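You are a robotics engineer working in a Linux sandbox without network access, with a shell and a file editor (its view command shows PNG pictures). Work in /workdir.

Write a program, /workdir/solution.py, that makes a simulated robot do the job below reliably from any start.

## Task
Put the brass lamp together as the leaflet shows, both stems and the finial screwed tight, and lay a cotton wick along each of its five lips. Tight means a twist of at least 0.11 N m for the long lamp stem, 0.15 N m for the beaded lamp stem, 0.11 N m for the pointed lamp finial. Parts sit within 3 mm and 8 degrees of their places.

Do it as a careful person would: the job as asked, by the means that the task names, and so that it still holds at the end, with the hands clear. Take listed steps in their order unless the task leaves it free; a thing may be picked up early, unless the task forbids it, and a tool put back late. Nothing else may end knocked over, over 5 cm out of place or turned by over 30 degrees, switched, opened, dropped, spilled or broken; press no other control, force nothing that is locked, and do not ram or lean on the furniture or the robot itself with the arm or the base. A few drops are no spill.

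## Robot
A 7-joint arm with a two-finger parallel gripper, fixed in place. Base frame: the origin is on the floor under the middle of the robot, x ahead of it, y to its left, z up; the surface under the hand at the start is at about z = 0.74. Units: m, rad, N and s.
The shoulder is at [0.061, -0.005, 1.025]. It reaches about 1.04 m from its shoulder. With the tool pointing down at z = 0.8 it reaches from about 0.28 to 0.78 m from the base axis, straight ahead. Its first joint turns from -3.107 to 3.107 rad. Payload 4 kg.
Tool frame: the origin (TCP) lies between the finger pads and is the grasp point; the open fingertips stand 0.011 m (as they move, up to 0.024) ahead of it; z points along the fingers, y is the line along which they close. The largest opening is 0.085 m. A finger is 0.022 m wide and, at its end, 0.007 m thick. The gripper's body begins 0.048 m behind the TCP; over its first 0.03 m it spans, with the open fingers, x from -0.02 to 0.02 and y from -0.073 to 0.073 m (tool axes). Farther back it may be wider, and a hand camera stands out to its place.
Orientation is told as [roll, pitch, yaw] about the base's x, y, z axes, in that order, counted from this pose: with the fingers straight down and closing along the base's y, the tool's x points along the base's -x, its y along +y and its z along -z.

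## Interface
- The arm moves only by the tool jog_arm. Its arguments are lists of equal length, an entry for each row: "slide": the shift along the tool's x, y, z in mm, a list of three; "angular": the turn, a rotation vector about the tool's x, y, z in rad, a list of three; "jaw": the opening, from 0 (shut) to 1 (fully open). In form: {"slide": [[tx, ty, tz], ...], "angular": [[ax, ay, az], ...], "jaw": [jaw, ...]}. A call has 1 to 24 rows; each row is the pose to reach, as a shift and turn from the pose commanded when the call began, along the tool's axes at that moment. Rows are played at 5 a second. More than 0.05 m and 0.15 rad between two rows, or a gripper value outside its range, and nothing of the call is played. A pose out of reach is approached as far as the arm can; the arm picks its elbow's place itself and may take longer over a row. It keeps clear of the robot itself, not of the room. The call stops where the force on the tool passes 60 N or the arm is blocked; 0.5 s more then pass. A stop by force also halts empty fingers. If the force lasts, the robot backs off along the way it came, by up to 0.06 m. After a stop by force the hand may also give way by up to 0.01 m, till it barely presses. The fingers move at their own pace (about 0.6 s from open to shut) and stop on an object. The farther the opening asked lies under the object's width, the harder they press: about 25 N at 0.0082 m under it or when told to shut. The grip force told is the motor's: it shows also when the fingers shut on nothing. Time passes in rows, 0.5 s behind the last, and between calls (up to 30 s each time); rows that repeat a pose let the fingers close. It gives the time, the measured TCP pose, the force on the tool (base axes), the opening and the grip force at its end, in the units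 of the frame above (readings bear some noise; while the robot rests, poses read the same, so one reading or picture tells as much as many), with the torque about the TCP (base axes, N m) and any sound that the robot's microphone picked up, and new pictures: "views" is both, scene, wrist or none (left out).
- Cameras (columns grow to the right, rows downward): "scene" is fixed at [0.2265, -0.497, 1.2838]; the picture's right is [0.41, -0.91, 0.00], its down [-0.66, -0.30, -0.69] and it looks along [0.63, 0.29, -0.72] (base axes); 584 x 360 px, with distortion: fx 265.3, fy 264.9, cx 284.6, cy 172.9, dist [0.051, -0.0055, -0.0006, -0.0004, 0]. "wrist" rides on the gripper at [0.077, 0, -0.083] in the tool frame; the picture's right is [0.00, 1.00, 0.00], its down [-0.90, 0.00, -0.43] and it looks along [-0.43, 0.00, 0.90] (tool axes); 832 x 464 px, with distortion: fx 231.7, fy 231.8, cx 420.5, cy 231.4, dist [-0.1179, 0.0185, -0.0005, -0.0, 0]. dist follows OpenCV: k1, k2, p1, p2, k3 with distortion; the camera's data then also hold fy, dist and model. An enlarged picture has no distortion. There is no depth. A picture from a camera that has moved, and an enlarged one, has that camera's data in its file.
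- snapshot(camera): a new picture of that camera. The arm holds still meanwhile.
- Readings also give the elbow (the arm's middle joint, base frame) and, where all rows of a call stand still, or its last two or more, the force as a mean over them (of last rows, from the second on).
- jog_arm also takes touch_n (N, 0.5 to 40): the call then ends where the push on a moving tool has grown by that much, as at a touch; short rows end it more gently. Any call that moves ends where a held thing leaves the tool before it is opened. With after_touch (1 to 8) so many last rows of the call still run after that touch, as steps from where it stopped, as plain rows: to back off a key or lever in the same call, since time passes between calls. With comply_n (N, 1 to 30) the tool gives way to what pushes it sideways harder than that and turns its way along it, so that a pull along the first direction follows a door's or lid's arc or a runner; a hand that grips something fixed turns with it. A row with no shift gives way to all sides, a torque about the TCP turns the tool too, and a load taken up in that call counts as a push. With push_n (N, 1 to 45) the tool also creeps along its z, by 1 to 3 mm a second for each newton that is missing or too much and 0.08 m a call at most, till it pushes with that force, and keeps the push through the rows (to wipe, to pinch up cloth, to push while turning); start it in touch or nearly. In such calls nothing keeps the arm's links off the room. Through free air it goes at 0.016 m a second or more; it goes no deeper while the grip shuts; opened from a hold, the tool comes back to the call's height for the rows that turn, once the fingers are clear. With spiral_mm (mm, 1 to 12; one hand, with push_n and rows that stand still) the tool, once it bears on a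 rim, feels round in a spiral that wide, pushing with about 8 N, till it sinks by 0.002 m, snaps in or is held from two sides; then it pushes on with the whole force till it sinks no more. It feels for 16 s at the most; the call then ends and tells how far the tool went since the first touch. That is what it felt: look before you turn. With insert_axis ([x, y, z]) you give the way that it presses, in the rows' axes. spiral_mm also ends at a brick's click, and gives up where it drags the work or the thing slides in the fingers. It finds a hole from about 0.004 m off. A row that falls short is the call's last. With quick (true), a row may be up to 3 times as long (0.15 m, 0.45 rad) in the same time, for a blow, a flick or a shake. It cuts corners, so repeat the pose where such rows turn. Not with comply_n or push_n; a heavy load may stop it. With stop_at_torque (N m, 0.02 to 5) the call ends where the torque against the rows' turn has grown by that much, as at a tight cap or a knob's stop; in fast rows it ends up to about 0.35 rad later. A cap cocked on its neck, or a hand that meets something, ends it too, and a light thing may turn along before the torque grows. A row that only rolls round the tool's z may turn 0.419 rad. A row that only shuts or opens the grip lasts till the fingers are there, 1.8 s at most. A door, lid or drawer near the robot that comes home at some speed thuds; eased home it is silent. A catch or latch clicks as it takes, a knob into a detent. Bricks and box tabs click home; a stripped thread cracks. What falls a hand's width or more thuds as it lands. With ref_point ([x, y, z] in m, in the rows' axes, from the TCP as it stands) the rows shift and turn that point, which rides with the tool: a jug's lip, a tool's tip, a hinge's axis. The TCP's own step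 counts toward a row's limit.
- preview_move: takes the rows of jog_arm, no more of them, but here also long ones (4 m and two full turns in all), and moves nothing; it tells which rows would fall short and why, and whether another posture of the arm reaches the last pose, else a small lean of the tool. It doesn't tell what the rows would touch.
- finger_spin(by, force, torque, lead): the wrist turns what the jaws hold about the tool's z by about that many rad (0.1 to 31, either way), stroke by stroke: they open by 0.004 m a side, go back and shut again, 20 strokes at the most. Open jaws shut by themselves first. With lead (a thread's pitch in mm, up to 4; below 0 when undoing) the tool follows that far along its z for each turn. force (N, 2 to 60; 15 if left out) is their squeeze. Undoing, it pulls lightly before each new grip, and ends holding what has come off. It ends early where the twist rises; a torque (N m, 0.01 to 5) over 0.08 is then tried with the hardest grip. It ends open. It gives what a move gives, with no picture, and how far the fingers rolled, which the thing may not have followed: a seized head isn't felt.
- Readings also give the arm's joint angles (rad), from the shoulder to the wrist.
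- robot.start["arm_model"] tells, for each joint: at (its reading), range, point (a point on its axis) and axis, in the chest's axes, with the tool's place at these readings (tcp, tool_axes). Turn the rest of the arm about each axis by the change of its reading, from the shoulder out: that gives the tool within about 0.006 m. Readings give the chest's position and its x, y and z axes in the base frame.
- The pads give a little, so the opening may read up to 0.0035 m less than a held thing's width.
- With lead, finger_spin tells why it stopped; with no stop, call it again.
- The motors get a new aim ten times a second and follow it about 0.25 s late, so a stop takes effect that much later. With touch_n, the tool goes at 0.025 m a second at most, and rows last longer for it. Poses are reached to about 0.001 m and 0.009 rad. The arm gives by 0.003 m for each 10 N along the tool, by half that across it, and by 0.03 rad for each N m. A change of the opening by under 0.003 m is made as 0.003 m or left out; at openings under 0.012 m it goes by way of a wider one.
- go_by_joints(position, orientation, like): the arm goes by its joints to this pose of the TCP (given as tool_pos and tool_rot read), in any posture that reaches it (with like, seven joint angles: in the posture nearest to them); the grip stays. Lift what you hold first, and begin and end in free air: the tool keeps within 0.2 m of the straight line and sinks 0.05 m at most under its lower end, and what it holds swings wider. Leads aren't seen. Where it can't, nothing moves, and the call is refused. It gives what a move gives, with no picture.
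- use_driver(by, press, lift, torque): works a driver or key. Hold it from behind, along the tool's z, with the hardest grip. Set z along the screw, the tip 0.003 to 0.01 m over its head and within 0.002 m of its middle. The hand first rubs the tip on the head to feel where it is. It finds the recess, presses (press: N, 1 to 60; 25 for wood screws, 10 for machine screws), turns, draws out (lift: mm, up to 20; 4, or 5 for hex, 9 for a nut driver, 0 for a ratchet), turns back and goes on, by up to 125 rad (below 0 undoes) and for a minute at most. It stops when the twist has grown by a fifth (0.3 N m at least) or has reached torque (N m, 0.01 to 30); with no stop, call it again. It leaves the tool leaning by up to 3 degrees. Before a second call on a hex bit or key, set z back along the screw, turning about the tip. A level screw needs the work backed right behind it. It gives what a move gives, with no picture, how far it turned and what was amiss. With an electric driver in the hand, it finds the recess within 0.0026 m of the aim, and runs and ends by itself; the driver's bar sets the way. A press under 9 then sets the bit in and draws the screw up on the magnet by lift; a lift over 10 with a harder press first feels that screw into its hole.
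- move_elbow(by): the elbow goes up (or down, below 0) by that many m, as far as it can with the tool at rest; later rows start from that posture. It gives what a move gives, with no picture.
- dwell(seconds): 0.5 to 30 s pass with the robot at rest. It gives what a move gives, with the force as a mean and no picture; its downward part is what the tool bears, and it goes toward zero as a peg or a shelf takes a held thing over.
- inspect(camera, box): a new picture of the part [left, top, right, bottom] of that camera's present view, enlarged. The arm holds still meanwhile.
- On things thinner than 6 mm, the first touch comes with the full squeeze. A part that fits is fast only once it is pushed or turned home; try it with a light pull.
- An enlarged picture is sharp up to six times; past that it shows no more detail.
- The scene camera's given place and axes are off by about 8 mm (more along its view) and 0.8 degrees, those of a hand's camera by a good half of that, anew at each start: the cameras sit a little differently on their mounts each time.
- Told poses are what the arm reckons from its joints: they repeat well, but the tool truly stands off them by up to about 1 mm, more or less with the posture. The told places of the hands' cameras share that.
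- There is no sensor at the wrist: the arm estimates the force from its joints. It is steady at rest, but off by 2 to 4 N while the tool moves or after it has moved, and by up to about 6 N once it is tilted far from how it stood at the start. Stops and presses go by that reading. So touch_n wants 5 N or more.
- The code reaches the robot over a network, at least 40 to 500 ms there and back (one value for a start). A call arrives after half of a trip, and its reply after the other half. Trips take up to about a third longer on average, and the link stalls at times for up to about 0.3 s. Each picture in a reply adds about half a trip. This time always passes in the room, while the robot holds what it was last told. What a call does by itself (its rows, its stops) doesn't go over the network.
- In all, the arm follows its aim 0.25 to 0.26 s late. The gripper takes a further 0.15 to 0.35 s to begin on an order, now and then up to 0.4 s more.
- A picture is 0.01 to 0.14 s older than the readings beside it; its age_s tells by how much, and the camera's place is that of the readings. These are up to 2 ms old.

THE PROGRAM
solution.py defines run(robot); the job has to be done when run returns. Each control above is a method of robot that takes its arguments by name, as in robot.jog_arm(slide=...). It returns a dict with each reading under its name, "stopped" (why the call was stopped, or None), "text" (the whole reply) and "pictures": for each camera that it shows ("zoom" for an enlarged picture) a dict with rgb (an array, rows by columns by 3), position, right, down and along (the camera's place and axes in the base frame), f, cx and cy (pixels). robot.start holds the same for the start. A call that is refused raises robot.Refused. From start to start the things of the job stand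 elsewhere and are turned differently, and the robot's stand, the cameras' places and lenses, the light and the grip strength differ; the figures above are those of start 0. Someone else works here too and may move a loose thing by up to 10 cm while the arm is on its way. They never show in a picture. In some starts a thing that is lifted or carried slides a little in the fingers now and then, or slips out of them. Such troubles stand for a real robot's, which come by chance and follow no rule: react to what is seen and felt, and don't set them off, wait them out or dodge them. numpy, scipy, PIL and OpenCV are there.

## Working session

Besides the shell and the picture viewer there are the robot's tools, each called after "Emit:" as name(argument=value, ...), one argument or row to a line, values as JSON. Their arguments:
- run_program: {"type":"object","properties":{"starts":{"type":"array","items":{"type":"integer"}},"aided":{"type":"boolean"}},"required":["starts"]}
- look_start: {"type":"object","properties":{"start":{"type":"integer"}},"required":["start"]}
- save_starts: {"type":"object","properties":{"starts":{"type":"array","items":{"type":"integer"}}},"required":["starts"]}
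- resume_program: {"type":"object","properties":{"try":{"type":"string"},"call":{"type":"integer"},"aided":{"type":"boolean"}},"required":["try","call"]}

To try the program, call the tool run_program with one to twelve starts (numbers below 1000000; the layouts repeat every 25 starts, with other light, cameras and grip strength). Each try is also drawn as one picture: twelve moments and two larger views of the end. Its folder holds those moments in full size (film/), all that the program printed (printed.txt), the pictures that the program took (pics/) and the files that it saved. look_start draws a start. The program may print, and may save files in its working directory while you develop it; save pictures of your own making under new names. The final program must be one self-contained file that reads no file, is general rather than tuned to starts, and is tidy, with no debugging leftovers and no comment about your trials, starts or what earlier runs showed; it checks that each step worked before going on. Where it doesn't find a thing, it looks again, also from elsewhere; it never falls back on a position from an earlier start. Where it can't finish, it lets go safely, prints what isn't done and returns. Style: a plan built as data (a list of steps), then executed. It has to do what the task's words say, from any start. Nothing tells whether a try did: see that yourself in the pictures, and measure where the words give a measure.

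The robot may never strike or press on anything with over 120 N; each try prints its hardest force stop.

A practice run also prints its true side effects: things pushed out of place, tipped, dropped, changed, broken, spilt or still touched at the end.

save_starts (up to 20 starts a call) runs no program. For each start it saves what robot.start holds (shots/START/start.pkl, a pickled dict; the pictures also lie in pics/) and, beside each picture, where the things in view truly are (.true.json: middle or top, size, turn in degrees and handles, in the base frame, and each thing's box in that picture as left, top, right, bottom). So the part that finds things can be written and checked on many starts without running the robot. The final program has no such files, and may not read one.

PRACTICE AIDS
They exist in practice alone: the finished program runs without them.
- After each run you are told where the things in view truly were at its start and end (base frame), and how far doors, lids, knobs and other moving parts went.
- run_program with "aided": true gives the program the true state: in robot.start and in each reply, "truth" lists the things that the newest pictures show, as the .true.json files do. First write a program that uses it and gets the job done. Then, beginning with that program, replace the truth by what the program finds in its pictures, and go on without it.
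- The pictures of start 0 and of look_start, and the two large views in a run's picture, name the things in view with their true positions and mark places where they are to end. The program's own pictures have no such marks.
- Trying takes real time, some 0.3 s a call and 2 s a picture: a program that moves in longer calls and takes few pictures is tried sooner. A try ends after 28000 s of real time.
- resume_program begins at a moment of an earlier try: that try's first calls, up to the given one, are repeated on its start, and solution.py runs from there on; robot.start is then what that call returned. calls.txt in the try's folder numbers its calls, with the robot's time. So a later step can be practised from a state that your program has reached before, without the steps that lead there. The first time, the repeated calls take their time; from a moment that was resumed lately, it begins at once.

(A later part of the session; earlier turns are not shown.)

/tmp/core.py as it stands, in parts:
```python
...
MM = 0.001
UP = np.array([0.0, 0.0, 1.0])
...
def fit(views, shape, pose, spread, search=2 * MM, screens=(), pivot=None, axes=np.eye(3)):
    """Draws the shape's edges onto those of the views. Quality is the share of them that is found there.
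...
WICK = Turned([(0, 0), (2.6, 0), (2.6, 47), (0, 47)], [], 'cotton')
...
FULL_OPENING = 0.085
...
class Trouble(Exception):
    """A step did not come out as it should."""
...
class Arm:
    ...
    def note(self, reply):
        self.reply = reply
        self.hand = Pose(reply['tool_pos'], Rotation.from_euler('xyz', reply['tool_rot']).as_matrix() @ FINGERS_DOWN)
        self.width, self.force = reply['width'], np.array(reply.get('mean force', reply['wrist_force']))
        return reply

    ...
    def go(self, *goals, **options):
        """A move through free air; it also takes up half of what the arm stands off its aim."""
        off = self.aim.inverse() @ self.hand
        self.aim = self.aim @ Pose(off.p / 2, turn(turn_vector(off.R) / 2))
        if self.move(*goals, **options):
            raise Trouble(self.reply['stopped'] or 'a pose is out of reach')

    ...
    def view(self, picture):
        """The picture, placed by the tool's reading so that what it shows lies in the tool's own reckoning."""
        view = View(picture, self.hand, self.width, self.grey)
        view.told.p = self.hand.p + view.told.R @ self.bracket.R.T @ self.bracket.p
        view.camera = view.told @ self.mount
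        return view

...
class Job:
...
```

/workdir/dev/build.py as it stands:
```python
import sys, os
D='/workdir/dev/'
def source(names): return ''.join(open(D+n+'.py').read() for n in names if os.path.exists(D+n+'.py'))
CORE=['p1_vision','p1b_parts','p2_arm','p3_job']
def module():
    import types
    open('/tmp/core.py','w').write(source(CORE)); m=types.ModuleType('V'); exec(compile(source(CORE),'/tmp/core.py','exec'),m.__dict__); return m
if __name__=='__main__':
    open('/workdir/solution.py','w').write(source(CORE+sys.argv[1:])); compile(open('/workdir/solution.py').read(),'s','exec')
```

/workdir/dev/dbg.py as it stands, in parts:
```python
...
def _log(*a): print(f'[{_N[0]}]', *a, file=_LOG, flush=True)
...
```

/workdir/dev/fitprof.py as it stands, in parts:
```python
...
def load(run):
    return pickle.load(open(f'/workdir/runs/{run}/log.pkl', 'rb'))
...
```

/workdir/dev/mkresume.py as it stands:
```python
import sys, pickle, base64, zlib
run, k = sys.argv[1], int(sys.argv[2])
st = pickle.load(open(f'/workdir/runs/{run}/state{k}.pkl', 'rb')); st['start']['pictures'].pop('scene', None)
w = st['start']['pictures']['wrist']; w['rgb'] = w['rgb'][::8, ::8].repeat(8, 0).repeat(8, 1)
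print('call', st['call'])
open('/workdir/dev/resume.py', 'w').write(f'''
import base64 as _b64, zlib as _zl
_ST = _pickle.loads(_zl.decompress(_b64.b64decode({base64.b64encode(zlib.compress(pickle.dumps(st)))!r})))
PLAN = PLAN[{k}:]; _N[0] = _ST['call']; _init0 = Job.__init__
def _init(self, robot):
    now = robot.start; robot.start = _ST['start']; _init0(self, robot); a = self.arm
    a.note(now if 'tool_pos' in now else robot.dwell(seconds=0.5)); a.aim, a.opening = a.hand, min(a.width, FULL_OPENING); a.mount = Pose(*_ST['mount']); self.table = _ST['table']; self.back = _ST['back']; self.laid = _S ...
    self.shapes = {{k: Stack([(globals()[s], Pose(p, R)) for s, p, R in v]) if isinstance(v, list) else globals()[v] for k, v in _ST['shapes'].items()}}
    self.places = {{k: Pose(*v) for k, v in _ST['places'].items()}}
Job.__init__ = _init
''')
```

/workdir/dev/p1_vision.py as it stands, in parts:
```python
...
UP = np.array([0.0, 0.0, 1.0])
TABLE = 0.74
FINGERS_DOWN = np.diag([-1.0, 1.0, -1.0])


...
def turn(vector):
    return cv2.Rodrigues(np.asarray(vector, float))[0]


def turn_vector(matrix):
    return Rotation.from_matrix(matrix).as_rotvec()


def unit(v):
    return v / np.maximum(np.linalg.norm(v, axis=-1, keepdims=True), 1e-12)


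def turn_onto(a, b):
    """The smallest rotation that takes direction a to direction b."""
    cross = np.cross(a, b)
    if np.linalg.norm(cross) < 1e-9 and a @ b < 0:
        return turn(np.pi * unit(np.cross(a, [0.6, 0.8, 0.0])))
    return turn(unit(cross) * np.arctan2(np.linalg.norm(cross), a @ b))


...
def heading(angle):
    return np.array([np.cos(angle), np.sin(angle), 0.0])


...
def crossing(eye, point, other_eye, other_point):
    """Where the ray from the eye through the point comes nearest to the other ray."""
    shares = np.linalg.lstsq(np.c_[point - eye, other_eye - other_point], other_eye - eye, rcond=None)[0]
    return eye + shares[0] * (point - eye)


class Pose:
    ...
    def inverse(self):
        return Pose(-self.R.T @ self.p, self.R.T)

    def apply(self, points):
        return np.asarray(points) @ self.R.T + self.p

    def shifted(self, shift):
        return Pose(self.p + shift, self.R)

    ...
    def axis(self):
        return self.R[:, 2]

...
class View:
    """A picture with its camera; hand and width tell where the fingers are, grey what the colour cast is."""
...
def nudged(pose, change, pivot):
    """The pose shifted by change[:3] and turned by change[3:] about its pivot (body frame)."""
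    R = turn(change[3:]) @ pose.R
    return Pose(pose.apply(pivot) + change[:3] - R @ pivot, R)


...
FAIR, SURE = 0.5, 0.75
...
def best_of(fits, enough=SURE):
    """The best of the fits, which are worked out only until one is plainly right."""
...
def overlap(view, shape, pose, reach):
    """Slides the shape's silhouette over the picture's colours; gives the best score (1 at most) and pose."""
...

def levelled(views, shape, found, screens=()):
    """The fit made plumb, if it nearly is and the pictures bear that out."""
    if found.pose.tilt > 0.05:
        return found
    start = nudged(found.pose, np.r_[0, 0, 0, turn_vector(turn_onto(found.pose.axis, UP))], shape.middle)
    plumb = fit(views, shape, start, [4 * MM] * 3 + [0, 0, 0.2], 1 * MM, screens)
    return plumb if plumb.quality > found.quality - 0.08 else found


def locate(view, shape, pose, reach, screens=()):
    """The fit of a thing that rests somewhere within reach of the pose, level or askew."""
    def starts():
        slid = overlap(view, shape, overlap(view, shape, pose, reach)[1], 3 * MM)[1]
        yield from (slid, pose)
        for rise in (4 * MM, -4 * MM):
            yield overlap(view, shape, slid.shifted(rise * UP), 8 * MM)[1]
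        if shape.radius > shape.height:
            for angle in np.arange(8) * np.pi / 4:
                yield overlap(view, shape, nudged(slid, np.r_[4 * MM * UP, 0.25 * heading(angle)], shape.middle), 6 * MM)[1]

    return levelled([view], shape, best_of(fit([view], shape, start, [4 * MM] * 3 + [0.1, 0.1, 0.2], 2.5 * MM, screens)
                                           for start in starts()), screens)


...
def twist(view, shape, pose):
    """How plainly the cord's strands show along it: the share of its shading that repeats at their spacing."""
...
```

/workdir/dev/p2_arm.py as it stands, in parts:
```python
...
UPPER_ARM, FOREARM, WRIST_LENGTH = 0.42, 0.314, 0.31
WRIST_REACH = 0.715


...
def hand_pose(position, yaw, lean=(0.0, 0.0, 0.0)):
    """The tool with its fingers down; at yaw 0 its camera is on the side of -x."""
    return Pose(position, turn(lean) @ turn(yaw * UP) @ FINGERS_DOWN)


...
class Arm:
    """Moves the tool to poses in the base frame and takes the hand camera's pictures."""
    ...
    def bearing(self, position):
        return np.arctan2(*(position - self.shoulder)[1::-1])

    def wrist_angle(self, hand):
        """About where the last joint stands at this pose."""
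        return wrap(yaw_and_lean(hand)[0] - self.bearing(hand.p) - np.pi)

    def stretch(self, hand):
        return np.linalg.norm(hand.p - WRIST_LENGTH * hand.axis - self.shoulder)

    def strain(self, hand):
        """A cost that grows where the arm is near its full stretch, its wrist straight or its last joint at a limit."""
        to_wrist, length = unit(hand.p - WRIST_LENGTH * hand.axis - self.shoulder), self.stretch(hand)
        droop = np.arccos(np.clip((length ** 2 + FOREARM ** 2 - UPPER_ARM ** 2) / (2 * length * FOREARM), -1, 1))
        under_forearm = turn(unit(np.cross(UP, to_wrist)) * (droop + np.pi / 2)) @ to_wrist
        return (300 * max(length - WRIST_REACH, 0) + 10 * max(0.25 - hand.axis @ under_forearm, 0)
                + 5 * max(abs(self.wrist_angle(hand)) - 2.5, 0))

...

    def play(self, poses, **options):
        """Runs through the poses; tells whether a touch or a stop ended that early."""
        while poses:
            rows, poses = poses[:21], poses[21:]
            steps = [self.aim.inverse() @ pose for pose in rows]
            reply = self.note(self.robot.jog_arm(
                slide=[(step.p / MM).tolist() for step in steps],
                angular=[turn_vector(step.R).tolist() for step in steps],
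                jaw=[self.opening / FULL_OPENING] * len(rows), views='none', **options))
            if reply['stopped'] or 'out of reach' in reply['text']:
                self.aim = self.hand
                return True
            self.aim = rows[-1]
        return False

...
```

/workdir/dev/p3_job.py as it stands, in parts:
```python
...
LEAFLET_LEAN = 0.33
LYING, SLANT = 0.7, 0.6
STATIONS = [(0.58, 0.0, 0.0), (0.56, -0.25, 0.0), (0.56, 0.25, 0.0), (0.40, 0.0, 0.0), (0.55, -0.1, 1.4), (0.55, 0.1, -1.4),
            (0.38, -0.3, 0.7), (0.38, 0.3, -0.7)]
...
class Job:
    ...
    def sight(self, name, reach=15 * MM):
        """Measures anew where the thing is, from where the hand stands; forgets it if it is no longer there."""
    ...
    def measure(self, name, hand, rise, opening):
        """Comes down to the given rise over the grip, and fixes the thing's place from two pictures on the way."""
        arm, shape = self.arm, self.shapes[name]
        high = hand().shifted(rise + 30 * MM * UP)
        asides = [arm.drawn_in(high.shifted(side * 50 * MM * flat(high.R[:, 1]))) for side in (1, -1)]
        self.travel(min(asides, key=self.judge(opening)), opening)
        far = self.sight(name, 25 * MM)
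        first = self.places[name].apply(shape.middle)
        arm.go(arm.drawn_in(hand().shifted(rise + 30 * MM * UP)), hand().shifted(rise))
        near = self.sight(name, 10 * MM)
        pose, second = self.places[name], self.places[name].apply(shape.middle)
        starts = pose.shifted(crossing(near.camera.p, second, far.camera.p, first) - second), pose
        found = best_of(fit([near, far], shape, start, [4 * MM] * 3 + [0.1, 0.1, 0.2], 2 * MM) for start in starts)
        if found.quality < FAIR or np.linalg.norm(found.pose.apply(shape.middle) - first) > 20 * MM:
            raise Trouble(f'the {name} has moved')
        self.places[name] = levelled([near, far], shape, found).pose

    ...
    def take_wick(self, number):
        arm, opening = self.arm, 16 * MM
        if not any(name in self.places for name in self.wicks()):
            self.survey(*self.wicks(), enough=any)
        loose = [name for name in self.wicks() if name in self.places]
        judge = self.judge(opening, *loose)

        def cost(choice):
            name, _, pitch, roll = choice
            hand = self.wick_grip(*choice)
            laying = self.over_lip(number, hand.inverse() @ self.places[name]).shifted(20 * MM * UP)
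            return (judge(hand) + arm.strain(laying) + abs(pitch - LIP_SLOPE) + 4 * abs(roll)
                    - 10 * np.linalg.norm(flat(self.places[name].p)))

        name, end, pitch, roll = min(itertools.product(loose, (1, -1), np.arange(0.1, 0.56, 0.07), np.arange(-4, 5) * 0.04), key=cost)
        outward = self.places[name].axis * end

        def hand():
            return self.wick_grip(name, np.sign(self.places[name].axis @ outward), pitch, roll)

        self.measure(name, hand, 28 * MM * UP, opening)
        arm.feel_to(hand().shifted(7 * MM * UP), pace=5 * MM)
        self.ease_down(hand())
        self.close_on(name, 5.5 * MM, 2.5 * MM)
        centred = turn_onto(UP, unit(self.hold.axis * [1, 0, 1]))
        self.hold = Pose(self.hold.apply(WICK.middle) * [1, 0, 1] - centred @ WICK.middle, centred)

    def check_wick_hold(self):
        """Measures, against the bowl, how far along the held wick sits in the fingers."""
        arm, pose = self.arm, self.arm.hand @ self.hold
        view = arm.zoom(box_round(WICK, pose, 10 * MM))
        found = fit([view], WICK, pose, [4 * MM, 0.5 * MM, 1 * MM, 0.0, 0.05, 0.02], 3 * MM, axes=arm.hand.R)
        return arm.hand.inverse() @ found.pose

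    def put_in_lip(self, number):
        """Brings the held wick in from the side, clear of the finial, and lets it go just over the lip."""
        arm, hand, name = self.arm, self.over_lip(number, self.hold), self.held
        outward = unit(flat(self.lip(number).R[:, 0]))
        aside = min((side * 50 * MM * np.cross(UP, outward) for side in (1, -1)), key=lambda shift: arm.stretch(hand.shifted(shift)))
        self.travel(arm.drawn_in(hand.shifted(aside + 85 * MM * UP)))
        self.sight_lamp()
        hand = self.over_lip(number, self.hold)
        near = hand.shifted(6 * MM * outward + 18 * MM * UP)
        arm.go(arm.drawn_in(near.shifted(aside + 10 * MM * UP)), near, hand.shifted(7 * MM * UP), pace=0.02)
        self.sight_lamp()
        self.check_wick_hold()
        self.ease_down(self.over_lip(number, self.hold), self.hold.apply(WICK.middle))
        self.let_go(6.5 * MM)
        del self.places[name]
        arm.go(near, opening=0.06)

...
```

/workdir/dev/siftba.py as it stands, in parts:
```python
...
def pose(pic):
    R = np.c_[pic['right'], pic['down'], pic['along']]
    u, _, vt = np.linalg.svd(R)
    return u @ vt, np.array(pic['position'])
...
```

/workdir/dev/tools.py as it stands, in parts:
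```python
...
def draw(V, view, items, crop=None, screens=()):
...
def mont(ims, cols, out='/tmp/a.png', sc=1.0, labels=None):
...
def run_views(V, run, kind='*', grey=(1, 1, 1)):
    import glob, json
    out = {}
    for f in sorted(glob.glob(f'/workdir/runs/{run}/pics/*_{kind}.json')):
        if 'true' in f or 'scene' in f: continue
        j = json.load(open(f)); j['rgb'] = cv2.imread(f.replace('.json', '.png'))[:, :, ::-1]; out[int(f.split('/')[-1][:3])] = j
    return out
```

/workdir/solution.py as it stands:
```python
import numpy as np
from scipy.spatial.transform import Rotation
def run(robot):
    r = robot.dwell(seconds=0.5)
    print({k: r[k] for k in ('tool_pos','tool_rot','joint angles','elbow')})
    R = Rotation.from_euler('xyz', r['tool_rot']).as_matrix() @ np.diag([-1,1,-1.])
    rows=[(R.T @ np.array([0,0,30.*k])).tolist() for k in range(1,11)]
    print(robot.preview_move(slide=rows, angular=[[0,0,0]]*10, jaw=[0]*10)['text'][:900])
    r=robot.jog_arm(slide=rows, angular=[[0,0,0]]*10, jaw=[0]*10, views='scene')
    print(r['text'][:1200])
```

```bash
cd /workdir; python3 - <<'E'
s=open('dev/p2_arm.py').read()
old=s[s.index("    def strain(self, hand):"):s.index("    def play(self")]
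new='''    def forearm(self, hand):
        """The parts of the tool's axis that point along the forearm and down from it, with the elbow up."""
        to_wrist, length = unit(hand.p - WRIST_LENGTH * hand.axis - self.shoulder), self.stretch(hand)
        droop = np.arccos(np.clip((length ** 2 + FOREARM ** 2 - UPPER_ARM ** 2) / (2 * length * FOREARM), -1, 1))
        return [hand.axis @ turn(unit(np.cross(UP, to_wrist)) * (droop + more)) @ to_wrist for more in (0, np.pi / 2)]

    def overreach(self, hand):
        """Grows from 0 where the arm is near its full stretch or its wrist is bent back as far as it goes."""
        return 300 * max(self.stretch(hand) - WRIST_REACH, 0) + 20 * max(np.cos(WRIST_BEND) - self.forearm(hand)[0], 0)

    def strain(self, hand):
        """A cost that grows where the arm overreaches, its wrist is straight or its last joint is at a limit."""
        return (self.overreach(hand) + 10 * max(0.25 - self.forearm(hand)[1], 0)
                + 5 * max(abs(self.wrist_angle(hand)) - 2.5, 0))

    def drawn_in(self, hand):
        """The pose, brought as much nearer to the robot as the arm makes it necessary."""
        for _ in range(100):
            if not self.overreach(hand):
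                break
            hand = hand.shifted(-3 * MM * heading(self.bearing(hand.p)))
        return hand

'''
s=s.replace(old,new).replace("WRIST_REACH = 0.715\n","WRIST_REACH, WRIST_BEND = 0.715, 1.96\n")
open('dev/p2_arm.py','w').write(s)
s=open('dev/p3_job.py').read()
s=s.replace("centred = turn_onto(UP, unit(self.hold.axis * [1, 0, 1]))","centred = turn_onto(self.hold.axis, unit(self.hold.axis * [1, 0, 1])) @ self.hold.R")
open('dev/p3_job.py','w').write(s)
E
ls runs/*/hold*.pkl | cut -d/ -f2 | uniq -c; grep -n "_cw(self)" -A2 dev/dbg.py | tail -2 | cut -c200-700; grep "_state(job): " dev/dbg.py | cut -c250-700
python3 - <<'E'
import sys; sys.path.insert(0,'/workdir/dev')
import build, numpy as np
V=build.module()
a=V.Arm.__new__(V.Arm); a.shoulder=np.array([0.06,-0.005,1.025])
for x in (0.5,0.6,0.66,0.7):
    print(x,[ (z,round(float(np.arccos(a.forearm(V.hand_pose([x,0,z],np.pi))[0])),2), round(a.stretch(V.hand_pose([x,0,z],np.pi)),3)) for z in (1.0,1.05,1.1,1.15,1.2)])
E
```

```text
      5 031_start8
.centre, hand=(v.hand.p, v.hand.R), width=v.width, grey=self.arm.grey, distance=v.distance, hold=(h0.p, h0.R)), open(f'hold{_N[0]}.pkl', 'wb')); _report('wickhold'); r = r or self.hold

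job.arm.mount.R), table=job.table, back=job.back, laid=job.laid, call=_N[0], start={k: v for k, v in job.robot.start.items() if k != 'truth'})
0.5 [(1.0, 1.22, np.float64(0.524)), (1.05, 1.37, np.float64(0.553)), (1.1, 1.52, np.float64(0.585)), (1.15, 1.68, np.float64(0.619)), (1.2, 1.86, np.float64(0.655))]
0.6 [(1.0, 1.36, np.float64(0.611)), (1.05, 1.51, np.float64(0.635)), (1.1, 1.67, np.float64(0.663)), (1.15, 1.86, np.float64(0.693)), (1.2, 2.13, np.float64(0.726))]
0.66 [(1.0, 1.5, np.float64(0.664)), (1.05, 1.66, np.float64(0.687)), (1.1, 1.86, np.float64(0.713)), (1.15, 2.2, np.float64(0.741)), (1.2, 2.25, np.float64(0.772))]
0.7 [(1.0, 1.64, np.float64(0.701)), (1.05, 1.85, np.float64(0.722)), (1.1, 2.11, np.float64(0.747)), (1.15, 2.17, np.float64(0.774)), (1.2, 2.22, np.float64(0.803))]
```

```bash
cd /workdir; cat > dev/t3.py <<'E'
import sys, glob, pickle; sys.path.insert(0,'/workdir/dev')
import build, numpy as np, tools
V=build.module(); MM=V.MM
ims=[]
for f in sorted(sum((glob.glob(f'runs/{r}/hold*.pkl') for r in sys.argv[1:]),[])):
    d=pickle.load(open(f,'rb')); R=d['cam'][1]; hand=V.Pose(*d['hand'])
    v=V.View(dict(rgb=d['rgb'],position=d['cam'][0],right=R[:,0],down=R[:,1],along=R[:,2],f=d['focal'][0],fy=d['focal'][1],cx=d['centre'][0],cy=d['centre'][1]),hand,d['width'],d['grey']); v.distance=d['distance']
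    p0=hand@V.Pose(*d['hold']); out=[]
    for s in range(-9,10,3):
        F=V.fit([v],V.WICK,p0.shifted(s*MM*p0.axis*np.sign(p0.axis@hand.R[:,0])),[4*MM,.5*MM,1*MM,0,.05,.02],3*MM,axes=hand.R)
        o=(F.pose.apply(V.WICK.middle)-p0.apply(V.WICK.middle))@hand.R/MM
        out.append('%5.1f,%4.1f q%.2f n%d'%(o[0],o[2],F.quality,F.count))
        if s==0: ims.append(tools.draw(V,v,[(V.WICK,F.pose)]))
    print(f[5:],' | '.join(out))
tools.mont(ims[:12],3,sc=0.5)
E
python3 dev/t3.py 031_start8
```

```text
031_start8/hold247.pkl -10.5, 1.4 q0.29 n50 |  -4.6, 1.0 q0.43 n51 |  -0.6, 0.7 q0.55 n53 |  -0.2, 0.1 q0.58 n52 |   0.1,-0.6 q0.57 n49 |   7.5,-0.9 q0.35 n60 |   8.2,-1.5 q0.37 n59
031_start8/hold301.pkl  -5.3, 1.7 q0.43 n47 |  -4.9, 1.1 q0.42 n48 |  -0.5, 0.6 q0.68 n53 |  -0.1, 0.0 q0.67 n54 |   0.2,-0.5 q0.67 n54 |   6.7,-1.0 q0.49 n57 |   7.4,-1.6 q0.46 n58
031_start8/hold358.pkl -10.1, 1.5 q0.41 n49 |  -4.8, 1.0 q0.46 n50 |  -1.0, 0.6 q0.59 n51 |  -0.4, 0.0 q0.59 n51 |   0.2,-0.5 q0.60 n52 |   7.5,-0.9 q0.41 n56 |   8.3,-1.5 q0.39 n59
031_start8/hold417.pkl  -9.8, 1.5 q0.40 n48 |  -4.1, 1.1 q0.44 n49 |  -0.1, 0.7 q0.58 n53 |   0.3, 0.2 q0.57 n53 |   0.7,-0.4 q0.57 n53 |   4.9,-1.1 q0.60 n50 |   6.0,-1.5 q0.51 n56
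031_start8/hold469.pkl  -5.2, 1.7 q0.48 n48 |  -4.7, 1.1 q0.49 n47 |  -0.3, 0.8 q0.66 n50 |   0.1, 0.2 q0.63 n51 |   0.4,-0.4 q0.63 n51 |   2.5,-1.1 q0.55 n52 |   9.5,-1.3 q0.53 n56
```

View /tmp/a.png

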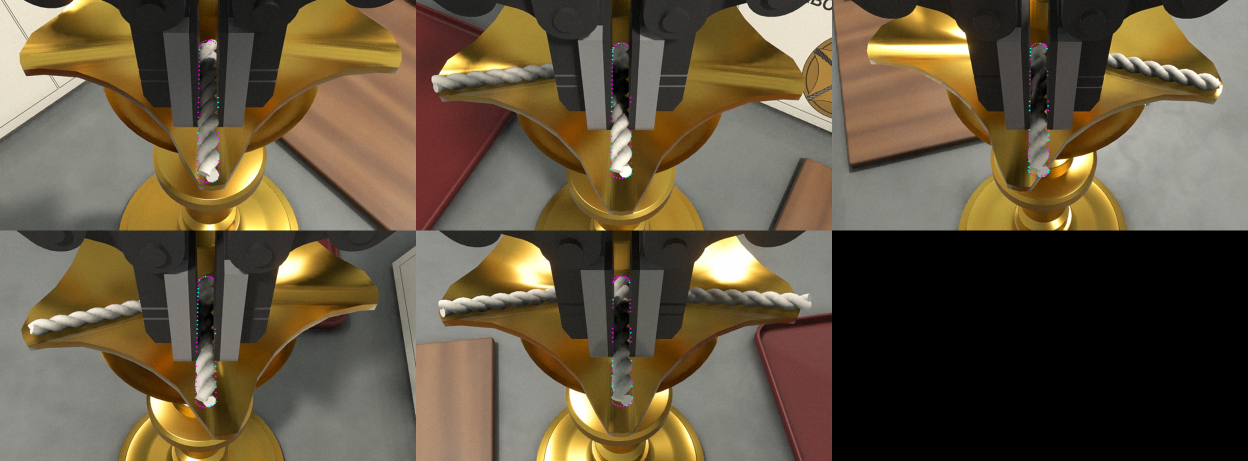

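```bash
cd /workdir; grep -h "SLID cotton" runs/*/dbg.txt | sed -E 's/ +/ /g' | cut -c1-130 | head -40; grep -c "INHAND cotton" runs/*/dbg.txt | awk -F: '{s+=$2} END{print s}'; grep -h "SLID" runs/*/dbg.txt | grep -v cotton | sed -E 's/ +/ /g' | cut -c1-130 | head -30
```

```text
[216] SLID cotton wick [-7.63 -0.41 29.57] tilt 11 hand [541.6 -70.1 981. ] t 739.7
[237] SLID cotton wick [-5.59 0.58 33.27] tilt 11 hand [ 517.9 -127.2 981. ] t 785.6
[266] SLID cotton wick [-7.72 -1.32 28.45] tilt 11 hand [598.6 -69.8 980.5] t 844.9
[286] SLID cotton wick [-8.56 -1.73 29.26] tilt 11 hand [ 571.5 -155.8 981.2] t 887.6
[309] SLID cotton wick [-9.3 -1.91 28.89] tilt 11 hand [ 616.2 -123.7 980.9] t 933.1
[222] SLID cotton wick [-7.49 0.04 29.41] tilt 11 hand [564.3 15.3 981.5] t 788.3
[244] SLID cotton wick [-8.73 0.16 29.86] tilt 11 hand [563.1 -39.1 981.9] t 838.1
[267] SLID cotton wick [-8.27 -0.53 29.84] tilt 11 hand [617.2 31.8 981.8] t 885.8
[289] SLID cotton wick [-9.35 -0.38 29.86] tilt 11 hand [616.4 -56.9 981.9] t 934.3
[312] SLID cotton wick [-7.63 -1.06 30.05] tilt 11 hand [648.4 -13.3 982.1] t 981.7
[284] SLID cotton wick [ 18.28 4.33 169.27] tilt 117 hand [ 652.2 -141.2 930.9] t 900.7
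[437] SLID cotton wick [-7.01 -0.78 24.05] tilt 10 hand [ 593.2 81.3 1065. ] t 1192.0
[247] SLID cotton wick [ 2.82 -21.17 332.79] tilt 0 by [ 11.73 -21.1 307.26] z 1083 dt 2.3
[260] SLID cotton wick [ 45.3 -30.49 330.04] tilt 117 by [ 53.23 -30.8 303.98] z 1084 dt 2.3
[343] SLID cotton wick [-9.53 1.02 21.11] tilt 41 by [-0.98 0.71 -4.24] z 989 dt 7.0
[254] SLID cotton wick [ -59.88 -163.59 114.55] tilt 11 by [ -52.79 -162.94 83.7 ] z 1084 dt 2.2
[344] SLID cotton wick [ -13.02 -103.81 -4.4 ] tilt 11 by [ -5.36 -104.38 -30.73] z 945 dt 2.1
[247] SLID cotton wick [ 29.6 -8.27 216.51] tilt 180 by [ 37.83 -8.64 192.18] z 978 dt 2.2
[311] SLID cotton wick [-9. -0.39 23.59] tilt 34 by [-1.14 -1.29 -1.56] z 990 dt 9.4
[316] SLID cotton wick [-10.04 -0.89 30.35] tilt 130 by [-1.04 -0.5 6.76] z 982 dt 19.0
[332] SLID cotton wick [-8.89 -1.15 18.77] tilt 35 by [ 0.24 0.1 -5.89] z 988 dt 8.9
[264] SLID cotton wick [ 28.51 8.81 168.78] tilt 0 by [ 37.43 9.21 145.66] z 931 dt 2.1
[316] SLID cotton wick [ 18.11 37.56 175.32] tilt 179 by [ 26.76 38. 151.28] z 940 dt 2.2
[328] SLID cotton wick [ 17.5 -17.33 188.2 ] tilt 0 by [ 25.01 -17.03 163.28] z 948 dt 2.1
[346] SLID cotton wick [ 8.72 41.82 231.6 ] tilt 49 by [ 5.82 41.35 211.2 ] z 991 dt 2.3
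[115] SLID cotton wick [ 30.79 8.37 131.57] tilt 156 by [ 39.9 8.02 106.11] z 894 dt 2.2
[362] SLID cotton wick [ 1.63 1.22 21.21] tilt 18 by [ 0.63 2.2 -0.19] z 1066 dt 7.4
[280] SLID cotton wick [ 2.16 -0.32 21.7 ] tilt 7 by [-1.53 -1.24 0.99] z 1068 dt 14.1
[465] SLID cotton wick [ 3.37 -0.83 20.91] tilt 16 by [-0.12 -1.93 0.58] z 1066 dt 7.3
[555] SLID cotton wick [ 3.54 -0.76 24.29] tilt 1 by [ 0.76 -1.89 0.2 ] z 1285 dt 13.4
[562] SLID cotton wick [-103.74 -44.31 556.07] tilt 0 by [-107.29 -43.55 531.78] z 1304 dt 28.4
142
[88] SLID lamp ring [ 149.43 -273.85 165.54] tilt 0 hand [515.9 129.1 920.3] t 256.1
[94] SLID lamp ring [ 149.19 -272.2 167.7 ] tilt 0 hand [516.7 129.4 920.3] t 262.9
[49] SLID long lamp stem [-1.09 0.38 40.9 ] tilt 1 hand [559.9 43.7 868.9] t 92.3
[218] SLID round drip dish [-1.1 -0.3 26.3] tilt 1 hand [ 634. 56.2 1012.3] t 589.1
[221] SLID round drip dish [ 1.15 -5.17 60.69] tilt 0 hand [ 580.9 -125.7 817.7] t 594.9
[305] SLID star oil bowl [ 0.38 -4.78 25.09] tilt 0 hand [ 634.6 55.3 1016.1] t 751.5
[94] SLID lamp ring [-0.03 0.02 16.1 ] tilt 0 by [ 0.29 -0.12 2.5 ] z 920 dt 2.0
```

```bash
cd /workdir; python3 - <<'E'
s=open('dev/p1_vision.py').read()
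old=s[s.index("        if shape.radius > shape.height:\n            for angle"):s.index("    return levelled([view], shape, best_of(fit([view], shape, start, [4 * MM] * 3")]
new='''        if pose.tilt > LYING:
            tilts = [slope * unit(np.cross(slid.axis, UP)) for slope in (0.2, -0.2, 0.4, -0.4)]
        else:
            tilts = [0.25 * heading(k * np.pi / 4) for k in range(8) if shape.radius > shape.height]
        for tilt in tilts:
            yield overlap(view, shape, nudged(slid, np.r_[4 * MM * UP, tilt], shape.middle), 6 * MM)[1]

'''
s=s.replace(old,new).replace("TABLE = 0.74\n","TABLE = 0.74\nLYING = 0.7\n")
s=s.replace('''def levelled(views''','''def triangulated(shape, near, pose, far, other):
    """Poses that agree with what each of two views makes of the shape: by its middle, and by its two ends."""
    middle, low, high = (crossing(near.camera.p, pose.apply(point), far.camera.p, other.apply(point))
                         for point in (shape.middle, 0 * UP, shape.height * UP))
    R = turn_onto(pose.axis, unit(high - low)) @ pose.R
    poses = [pose.shifted(middle - pose.apply(shape.middle)), Pose((low + high - R[:, 2] * shape.height) / 2, R)]
    return poses[::-1] if pose.tilt > LYING else poses[:1]


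def levelled(views''')
open('dev/p1_vision.py','w').write(s)
s=open('dev/p3_job.py').read()
s=s.replace("LYING, SLANT = 0.7, 0.6\n","SLANT = 0.6\n")
old=s[s.index("        first = self.places[name].apply(shape.middle)\n"):s.index("            raise Trouble(f'the {name} has moved')")]
new='''        first = self.places[name]
        arm.go(arm.drawn_in(hand().shifted(rise + 30 * MM * UP)), hand().shifted(rise))
        near = self.sight(name, 10 * MM)
        starts = triangulated(shape, near, self.places[name], far, first) + [self.places[name]]
        found = best_of(fit([near, far], shape, start, [4 * MM] * 3 + [0.1, 0.1, 0.2], 2 * MM) for start in starts)
        if found.quality < FAIR or np.linalg.norm(found.pose.apply(shape.middle) - first.apply(shape.middle)) > 20 * MM:
'''
s=s.replace(old,new)
old=s[s.index("        found = fit([view], WICK, pose, [4 * MM, 0.5 * MM, 1 * MM"):s.index("    def put_in_lip")]
new='''        found = best_of((fit([view], WICK, pose.shifted(slide * pose.axis), [4 * MM, 0.5 * MM, 0.3 * MM, 0, 0.02, 0.02], 3 * MM,
                             axes=arm.hand.R) for slide in (0, 5 * MM, -5 * MM)), FAIR)
        if found.quality > FAIR:
            self.hold = self.hold.shifted(self.hold.axis * ((found.pose.p - pose.p) @ pose.axis))

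'''
s=s.replace(old,new)
open('dev/p3_job.py','w').write(s)
E
cat > dev/t4.py <<'E'
import sys, glob, pickle; sys.path.insert(0,'/workdir/dev')
import build, numpy as np, tools
V=build.module(); MM=V.MM
st=pickle.load(open('runs/024_start10/state8.pkl','rb')); J=tools.run_views(V,'032_start10'); ims=[]; fs=[]
for k,p in ((309,[665.3,-351.7,753.6]),(312,[665.3,-351.7,753.6]),(323,[665,-352,753.6]),(334,[665,-352,753.6])):
    k=min((j for j in J if j>=k+2),default=k) if 0 else k
    for kk in range(k,k+5):
        if kk in J and 'dist' not in J[kk] or kk in J and not any(J[kk]['dist']): print(k,kk,np.round(J[kk]['position'],3),round(J[kk]['f']))
E
python3 dev/t4.py; ls runs/032_start10/pics/*.png | sed 's/.*\///' | head -30 | tr '\n' ' '
```

```text
309 309 [ 0.52  -0.474  0.838] 1250
323 325 [ 0.558 -0.452  0.902] 768
323 327 [ 0.613 -0.442  0.867] 1020
262_zoom.png 264_wrist.png 265_zoom.png 266_zoom.png 267_zoom.png 268_zoom.png 269_zoom.png 270_zoom.png 271_zoom.png 272_zoom.png 273_zoom.png 274_zoom.png 277_zoom.png 279_zoom.png 296_wrist.png 297_zoom.png 298_zoom.png 299_zoom.png 300_zoom.png 301_zoom.png 302_zoom.png 303_zoom.png 307_zoom.png 309_zoom.png 325_zoom.png 327_zoom.png 342_wrist.png 343_zoom.png 344_zoom.png 345_zoom.png 
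```

```bash
cd /workdir; cat >> dev/tools.py <<'E'
def by_call(V, run, state):
    """call number -> View (with the mount of the state file)"""
    import glob, json
    calls = [int(l.split()[0]) for l in open(f'/workdir/runs/{run}/calls.txt') if l.split()[-1] in ('inspect', 'snapshot')]
    files = sorted((f for f in glob.glob(f'/workdir/runs/{run}/pics/*.json') if 'true' not in f and 'scene' not in f), key=lambda f: int(f.split('/')[-1].split('_')[0]))
    st = pickle.load(open(state, 'rb'))
    class R: start = st['start']
    arm = V.Arm(R); off = arm.view(st['start']['pictures']['wrist']).told.p - arm.lens.told.p
    def get(k):
        f = dict(zip(calls[::-1], files[::-1]))[k]; j = json.load(open(f)); j['rgb'] = cv2.imread(f.replace('.json', '.png'))[:, :, ::-1]
        v = V.View(j, None, 0.085, arm.grey); v.camera = v.told @ V.Pose(*st['mount']); return v
    return get
E
cat > dev/t4.py <<'E'
import sys, glob, pickle; sys.path.insert(0,'/workdir/dev')
import build, numpy as np, tools
V=build.module(); MM=V.MM
get=tools.by_call(V,'032_start10','runs/024_start10/state8.pkl'); ims=[]; fs=[]
d=V.heading(np.radians(102)); p=V.Pose(np.array([665.3,-351.7,753.6])*MM,V.turn_onto(V.UP,d))
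for k in (309,312,323,334):
    v=get(k); F=V.locate(v,V.WICK,p,25*MM); fs.append((v,F.pose))
    print(k,F.quality,F.pose.apply(V.WICK.middle)*1000,F.pose.axis,V.twist(v,V.WICK,F.pose)); ims.append(tools.draw(V,v,[(V.WICK,F.pose)]))
for s in V.triangulated(V.WICK,*fs[1],*fs[0]):
    F=V.fit([fs[1][0],fs[0][0]],V.WICK,s,[4*MM]*3+[.1,.1,.2]); print(s.axis,F.quality,F.pose.apply(V.WICK.middle)*1000,F.pose.axis)
tools.mont(ims,2,sc=0.6)
E
python3 dev/t4.py
```

```text
309 0.7123288 [ 664.637 -328.986  756.22 ] [-0.186  0.968 -0.166] 0.8798814495484959
312 0.9726027 [ 663.159 -329.179  757.366] [-0.19   0.912 -0.364] 0.7841972369521734
323 0.9315069 [ 663.551 -328.383  756.171] [-0.199  0.916 -0.348] 0.7748173907208247
334 0.94520545 [ 663.246 -329.271  757.369] [-0.188  0.912 -0.366] 0.7688687566859966
[-0.221  0.925 -0.309] 0.8561644 [ 664.242 -328.689  754.641] [-0.211  0.925 -0.315]
[-0.19   0.912 -0.364] 0.8356164 [ 664.189 -328.49   754.652] [-0.206  0.921 -0.33 ]
```

```bash
cd /workdir; cat > dev/inject.py <<'E'

import random as _rnd
_play0, _ARMED = Arm.play, [False]
def _play(self, poses, **options):
    if not (_ARMED[0] and len(poses) > 6): return _play0(self, poses, **options)
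    _ARMED[0] = False; n = _rnd.randint(1, min(len(poses), 19) - 4); rows = poses[:n + 4]
    steps = [self.aim.inverse() @ pose for pose in rows]
    self.note(self.robot.jog_arm(slide=[(s.p / MM).tolist() for s in steps], angular=[turn_vector(s.R).tolist() for s in steps],
                                 jaw=[0] * n + [(self.width + 0.008) / FULL_OPENING] * 4, views='none'))
    self.aim = self.hand; self.robot.dwell(seconds=2); _log('INJECT', _JOB[0].held, 'row', n, rows[n].p * 1000)
    raise Trouble('injected slip')
Arm.play = _play
def _arming(f):
    def g(self, *a):
        kind = self.held.split()[0]; _rnd.seed(int(self.arm.hand.p[0] * 1e5) + _N[0])
        if _FAULTS.get(kind, 0) > 0 and _rnd.random() < _CHANCE: _FAULTS[kind] -= 1; _ARMED[0] = True
        try: return f(self, *a)
        finally: _ARMED[0] = False
    return g
Job.put_in_lip, Job.put_on = _arming(Job.put_in_lip), _arming(Job.put_on)
E
echo "_FAULTS, _CHANCE = {'wick': 8}, 0.65" > dev/fw.py; python3 dev/mkresume.py 024_start10 8; python3 dev/build.py dbg resume inject fw
cat > dev/ev.sh <<'E'
#!/bin/bash
# events of runs
for r in "$@"; do echo "--- $r"; grep -E "\] wick [0-9]|TROUBLE|SLID|MOVED|INJECT|left the|REACH" /workdir/runs/$r/dbg.txt | grep -v injected | awk '{k=$1 " " $2; if ($2=="TROUBLE" && k==last) next; last=k; print}' | sed -E 's/ +/ /g; s/stopped in row//; s/; the commanded pose.*//; s/\[ /[/g; s/(\.[0-9])[0-9]/\1/g' | cut -c1-${W:-130}; done
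E
```

```text
call 227
```

Emit:
resume_program(
  try="024_start10",
  call=227,
  aided=true,
)

```text
start 10: the program ran to its end; ended at 1344 s after 363 calls; force stops 0; side effects: none; picture: runs/035_start10/film.png
truly, at the start (base frame, m): lamp foot middle [0.584, -0.045, 0.765], turned -90.0 degrees; lamp ring middle [0.536, 0.224, 0.752], turned 86.0 degrees; round drip dish middle [0.544, -0.261, 0.757], turned -84.0 degrees; star oil bowl middle [0.661, -0.225, 0.761], turned -88.0 degrees; cotton wick middle [0.514, -0.359, 0.76], turned -88.0 degrees; cotton wick middle [0.56, -0.357, 0.76], turned -88.0 degrees; cotton wick middle [0.606, -0.355, 0.76], turned -88.0 degrees; cotton wick middle [0.652, -0.354, 0.76], turned -88.0 degrees; cotton wick middle [0.698, -0.352, 0.76], turned -88.0 degrees; long lamp stem middle [0.648, 0.106, 0.79], turned 86.0 degrees; beaded lamp stem middle [0.656, 0.216, 0.798], turned 86.0 degrees; pointed lamp finial middle [0.528, 0.114, 0.777], turned 86.0 degrees; lamp stem tray middle [0.592, 0.165, 0.746], turned -94.0 degrees; blue napkin middle [0.592, 0.419, 0.754], its own corners [[0.614, 0.45, 0.741], [0.668, 0.398, 0.742], [0.64, 0.367, 0.749], [0.5, 0.501, 0.741]], 33% lying open
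truly, at the end (base frame, m): lamp foot middle [0.584, -0.045, 0.765], turned -91.0 degrees; lamp ring middle [0.584, -0.044, 0.858], turned 45.0 degrees; round drip dish middle [0.584, -0.045, 0.931], turned -55.0 degrees; star oil bowl middle [0.585, -0.041, 0.953], turned -23.0 degrees; cotton wick middle [0.591, -0.082, 0.952], turned -77.0 degrees; cotton wick middle [0.623, -0.049, 0.952], turned -4.0 degrees; cotton wick middle [0.551, -0.064, 0.952], turned -150.0 degrees; cotton wick middle [0.553, -0.022, 0.952], turned 140.0 degrees; cotton wick middle [0.598, -0.009, 0.952], turned -114.0 degrees; long lamp stem middle [0.584, -0.045, 0.828], turned 65.0 degrees; beaded lamp stem middle [0.584, -0.045, 0.92], turned 27.0 degrees; pointed lamp finial middle [0.584, -0.045, 0.999], turned -144.0 degrees
7 troubles; lay a wick along lip 5: the wick 4 is not where it was
```

```bash
cd /workdir; dev/ev.sh 035_start10; grep -E "\] measure" runs/035_start10/dbg.txt | sed -E 's/ +/ /g' | cut -c1-120
```

```text
--- 035_start10
[231] wick 2 NONE true [-252.8 251.6 -150.6]
[273] wick 2 [-0.5 1.8 -0.1] [57.3 -0.2 0.7] true [0.5 1.2 0.7 ]
[278] wick 3 NONE true [-25.0 -36.5 5.0]
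[306] wick 3 [-0.9 -1.2 0.1] [57.2 -2.1 1.0] true [-0.9 -0.9 0.9]
[310] wick 1 NONE true [-29.4 37.0 5.8]
[322] SLID cotton wick [-18.1 -99.5 134.6] tilt 64 by [-19.8 -98.3 115.2] z 1078 dt 6.4
[322] INJECT wick 2 row 15 [543.5 -224.1 1077.2]
[327] wick 1 NONE true [-29.1 37.3 5.7]
[353] wick 1 [-0.5 0.4 -0.2] [57.2 -1.1 0.9] true [-0.0 0.7 0.8 ]
[357] wick 4 NONE true [-26.6 -35.0 5.3]
[378] SLID cotton wick [-25.4 -15.0 113.1] tilt 64 by [-26.5 -13.9 93.1] z 1065 dt 6.4
[378] INJECT wick 5 row 14 [539.7 -110.8 1077.4]
[383] wick 4 NONE true [-26.4 -35.4 5.3]
[408] SLID cotton wick [-30.1 -19.5 128.9] tilt 64 by [-34.1 -19.2 106.3] z 1081 dt 5.9
[408] INJECT wick 5 row 11 [542.4 -144.3 1080.6]
[413] wick 4 NONE true [-26.4 -35.2 5.3]
[427] SLID cotton wick [19.2 -60.0 131.9] tilt 64 by [14.3 -58.8 107.8] z 1082 dt 4.8
[427] INJECT wick 4 row 6 [488.2 -113.2 1028.7]
[432] wick 4 NONE true [-26.6 -35.2 5.3]
[457] SLID cotton wick [9.9 -76.6 112.9] tilt 64 by [6.7 -75.8 89.8] z 1063 dt 4.3
[457] INJECT wick 4 row 4 [487.5 -112.3 956.3]
[462] wick 4 NONE true [-26.6 -35.1 5.3]
[475] SLID cotton wick [11.2 -17.2 136.3] tilt 64 by [7.5 -17.3 110.3] z 1083 dt 4.9
[475] INJECT wick 5 row 7 [546.8 -130.5 1064.6]
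[480] wick 4 NONE true [-26.6 -35.1 5.3]
[526] wick 4 [-0.5 -0.7 -0.0] [57.3 0.6 0.3] true [-0.6 0.2 0.9 ]
[530] TROUBLE sight the wick 4 is not where it was
[534] wick 0 NONE true [-28.3 -35.7 5.6]
[572] wick 0 [0.0 -1.4 -0.0] [57.2 -0.7 0.3] true [1.0 -0.9 0.6]
[575] wick 0 [0.1 -1.4 -0.0] [57.2 -0.6 0.4] true [0.7 -0.7 0.6]
[578] wick 1 [-0.4 0.6 -0.2] [57.2 -1.1 0.8] true [0.1 1.0 0.7]
[581] wick 2 [-1.2 1.4 -0.0] [57.2 0.2 0.7] true [-0.9 1.5 0.9]
[586] wick 3 [-2.1 -0.7 0.3] [57.2 -1.5 1.0] true [-2.0 -0.5 1.1]
[589] wick 4 [-0.8 -1.4 0.0] [57.3 -0.4 0.2] true [-0.7 -0.7 0.9]
[249] measure WICK q0.89 n146 x1 [ 651.49 -377.61 760.25] tilt 90.1 wick [-1.36 -0.12 0.2 ] 0
[282] measure WICK q0.89 n146 x1 [ 605.65 -379.34 760.18] tilt 90.3 wick [-1.19 -0.85 0.05] 0
[315] measure WICK q0.90 n146 x1 [ 559.55 -381.37 760.64] tilt 90.5 wick [-1.31 -0.89 0.44] 0
[332] measure WICK q0.86 n146 x1 [ 698.13 -375.83 759.53] tilt 90.2 wick [-0.7 -0.35 -0.56] 0
[370] measure WICK q0.91 n146 x1 [ 513.72 -383.35 761.34] tilt 91.4 wick [-1.15 -0.87 0.78] 0
[401] measure WICK q0.92 n146 x1 [ 563.49 -208.96 750.8 ] tilt 92.2 wick [-1.08 -0.65 -1.13] 63
[417] measure WICK q0.84 n146 x1 [ 494.31 -129.51 744.05] tilt 95.0 wick [-1.56 0.53 -1.01] 63
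[449] measure WICK q0.83 n146 x1 [ 494.46 -130.73 743.32] tilt 91.8 wick [-0.98 0.19 -0.4 ] 63
[466] measure WICK q0.87 n146 x1 [ 550.71 -144.2 743.58] tilt 91.7 wick [-1.03 -0.7 -0.09] 63
[504] measure WICK q0.81 n146 x1 [ 499.05 -130.54 744.95] tilt 95.0 wick [-1.21 -0.28 0.92] 180
[552] measure WICK q0.84 n146 x1 [ 553.12 -146.16 744.88] tilt 95.1 wick [-1.15 0.09 0.79] 180
```

```bash
cd /workdir; sed -n '/\[256\]/,/\[306\]/p' runs/035_start10/dbg.txt | sed -E 's/ +/ /g' | cut -c1-170; cat dev/lateral.py dev/mislay.py | cut -c1-200
```

```text
[256] INHAND cotton wick [ 2. -0.94 20.91] tilt 1 by [0. 0. 0.] z 811 dt 0.0
[260] sight_lamp LAMP7 q0.67 n550 x21 [583.39 -45.25 738.82] tilt 0.1 foot [-0.64 -0.28 -1.18] 0
[262] sight_lamp LAMP7 q0.68 n447 x1 [583.19 -45.27 738.89] tilt 0.0 foot [-0.81 -0.27 -1.11] 0
[263] wickhold WICK q0.67 n54 x1 [535.68 -3.5 970.28] tilt 100.1 wick [-0.91 0.26 0.17] 9
[263] wickhold [ 2.4 0. 20.66] [ 2.87 0. 20.61] [-57.02 -0. 5.61]
[268] jaws 12.2 -> 12.0 [556. -23. 979.7]
[272] sight_lamp LAMP7 q0.64 n704 x21 [583.2 -45.53 738.75] tilt 0.1 foot [-0.82 -0.55 -1.25] 0
[273] in_lip WICK q0.75 n73 x1 [569.84 -37.1 946.73] tilt 79.5 wick [ 0.31 -1.04 -1. ] 107
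[273] wick 2 [-0.54 1.84 -0.13] [57.3 -0.22 0.71] true [0.53 1.24 0.7 ]
[273] ===== 9 lay a wick along lip 2 t 790.7 cpu 15
[277] sight_lamp LAMP7 q0.61 n708 x21 [583.38 -45.09 738.89] tilt 0.1 foot [-0.67 -0.08 -1.11] 0
[278] in_lip WICK q0.16 n73 x3 [555.63 -50.34 947.1 ] tilt 80.2 wick [-16.76 -40.32 -0.89] 107
[278] wick 3 NONE true [-25.04 -36.54 5.09]
[280] sight WICK q0.86 n73 x1 [ 607.21 -376.63 755.5 ] tilt 87.2 wick [ 0.06 1.81 -3.34] 0
[282] sight WICK q0.85 n73 x1 [ 605.47 -376.89 755.96] tilt 88.0 wick [-1.37 1.58 -3.21] 0
[282] measure WICK q0.89 n146 x1 [ 605.65 -379.34 760.18] tilt 90.3 wick [-1.19 -0.85 0.05] 0
[287] jaws 0.0 -> 5.7 [ 604.5 -356.4 780.3]
[288] INHAND cotton wick [ 1.91 -0.95 19.44] tilt 2 by [0. 0. 0.] z 810 dt 0.0
[291] sight_lamp LAMP7 q0.59 n622 x21 [584.14 -44.77 738.86] tilt 0.1 foot [ 0.1 0.25 -1.14] 0
[293] sight_lamp LAMP7 q0.76 n488 x1 [584.02 -44.92 738.88] tilt 0.0 foot [ 0.01 0.09 -1.12] 0
[294] wickhold WICK q0.61 n54 x1 [528.52 -74.31 971.32] tilt 99.8 wick [-1.1 -0.32 0.31] 9
[294] wickhold [ 2.72 0. 20.08] [ 2.95 0. 20.04] [-56.51 -0. 9.51]
[299] settle 5 [-0.34 -0.69 0.23] [-0.29 0.07 -0.05]
[301] jaws 12.2 -> 12.0 [552.6 -62.7 980.8]
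[305] sight_lamp LAMP7 q0.60 n691 x21 [584.24 -44.71 738.84] tilt 0.1 foot [ 0.21 0.31 -1.16] 0
[306] in_lip WICK q0.77 n73 x1 [570.81 -52.31 946.81] tilt 79.3 wick [-0.21 0.19 -0.81] 64
_OFFS = {2: -2.0, 3: 2.0, 1: -2.0, 4: -1.0, 0: 1.5}
_over0 = Job.over_lip
def _over(self, number, hold): return _over0(self, number, hold).shifted(self.lip(number).R[:, 1] * _OFFS[number] * MM)
Job.over_lip = _over
_lg0 = Job.let_go
def _lg(self, gap):
    n = min(range(5), key=lambda n: np.linalg.norm(self.lip(n).p - self.arm.hand.p)); rel = lambda: self.lip(n).inverse().apply((self.arm.hand @ self.hold).apply(WICK.middle)) * 1000
    self.robot.inspect(camera='wrist', box=[300, 100, 540, 300])
    _log('RELEASE', n, rel(), 'true', _true_off(self, n), 'roll %.2f' % (57.3 * self.arm.hand.R[2, 1])); self.arm.jaws(12 * MM); self.robot.inspect(camera='wrist', box=[300, 100, 540, 300]); _log('REL
Job.let_go = _lg
_OFFS = {2: (6.0, 0, 0), 3: (-4.0, 0, 0), 1: (3.0, 3.0, 0.15), 4: (-3.0, -2.0, -0.15), 0: (-3.0, 0, 0)}
_over0 = Job.over_lip
def _over(self, number, hold):
    a, b, c = _OFFS[number]; h = _over0(self, number, hold).shifted(flat(self.lip(number).R @ [a, b, 0]) * MM)
    return Pose(h.p, turn(c * UP) @ h.R)
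Job.over_lip = _over
def _mis(job, number):
    job.take_wick(number); job.put_in_lip(number); lies = job.in_lip(number)
    for k in range(2):
        if lies is None: break
        _log('SHIFT'); job.shift_wick(number, lies); lies = job.in_lip(number)
    name = next(name for name in job.wicks() if name not in job.places); job.laid[name] = number
PLAN = [(t, _step(8 + k, t, _mis), a) for k, (t, s, a) in enumerate(PLAN)] + [('all', lambda job: [job.in_lip(n) for n in range(5)], ())]
ATTEMPTS = 3
```

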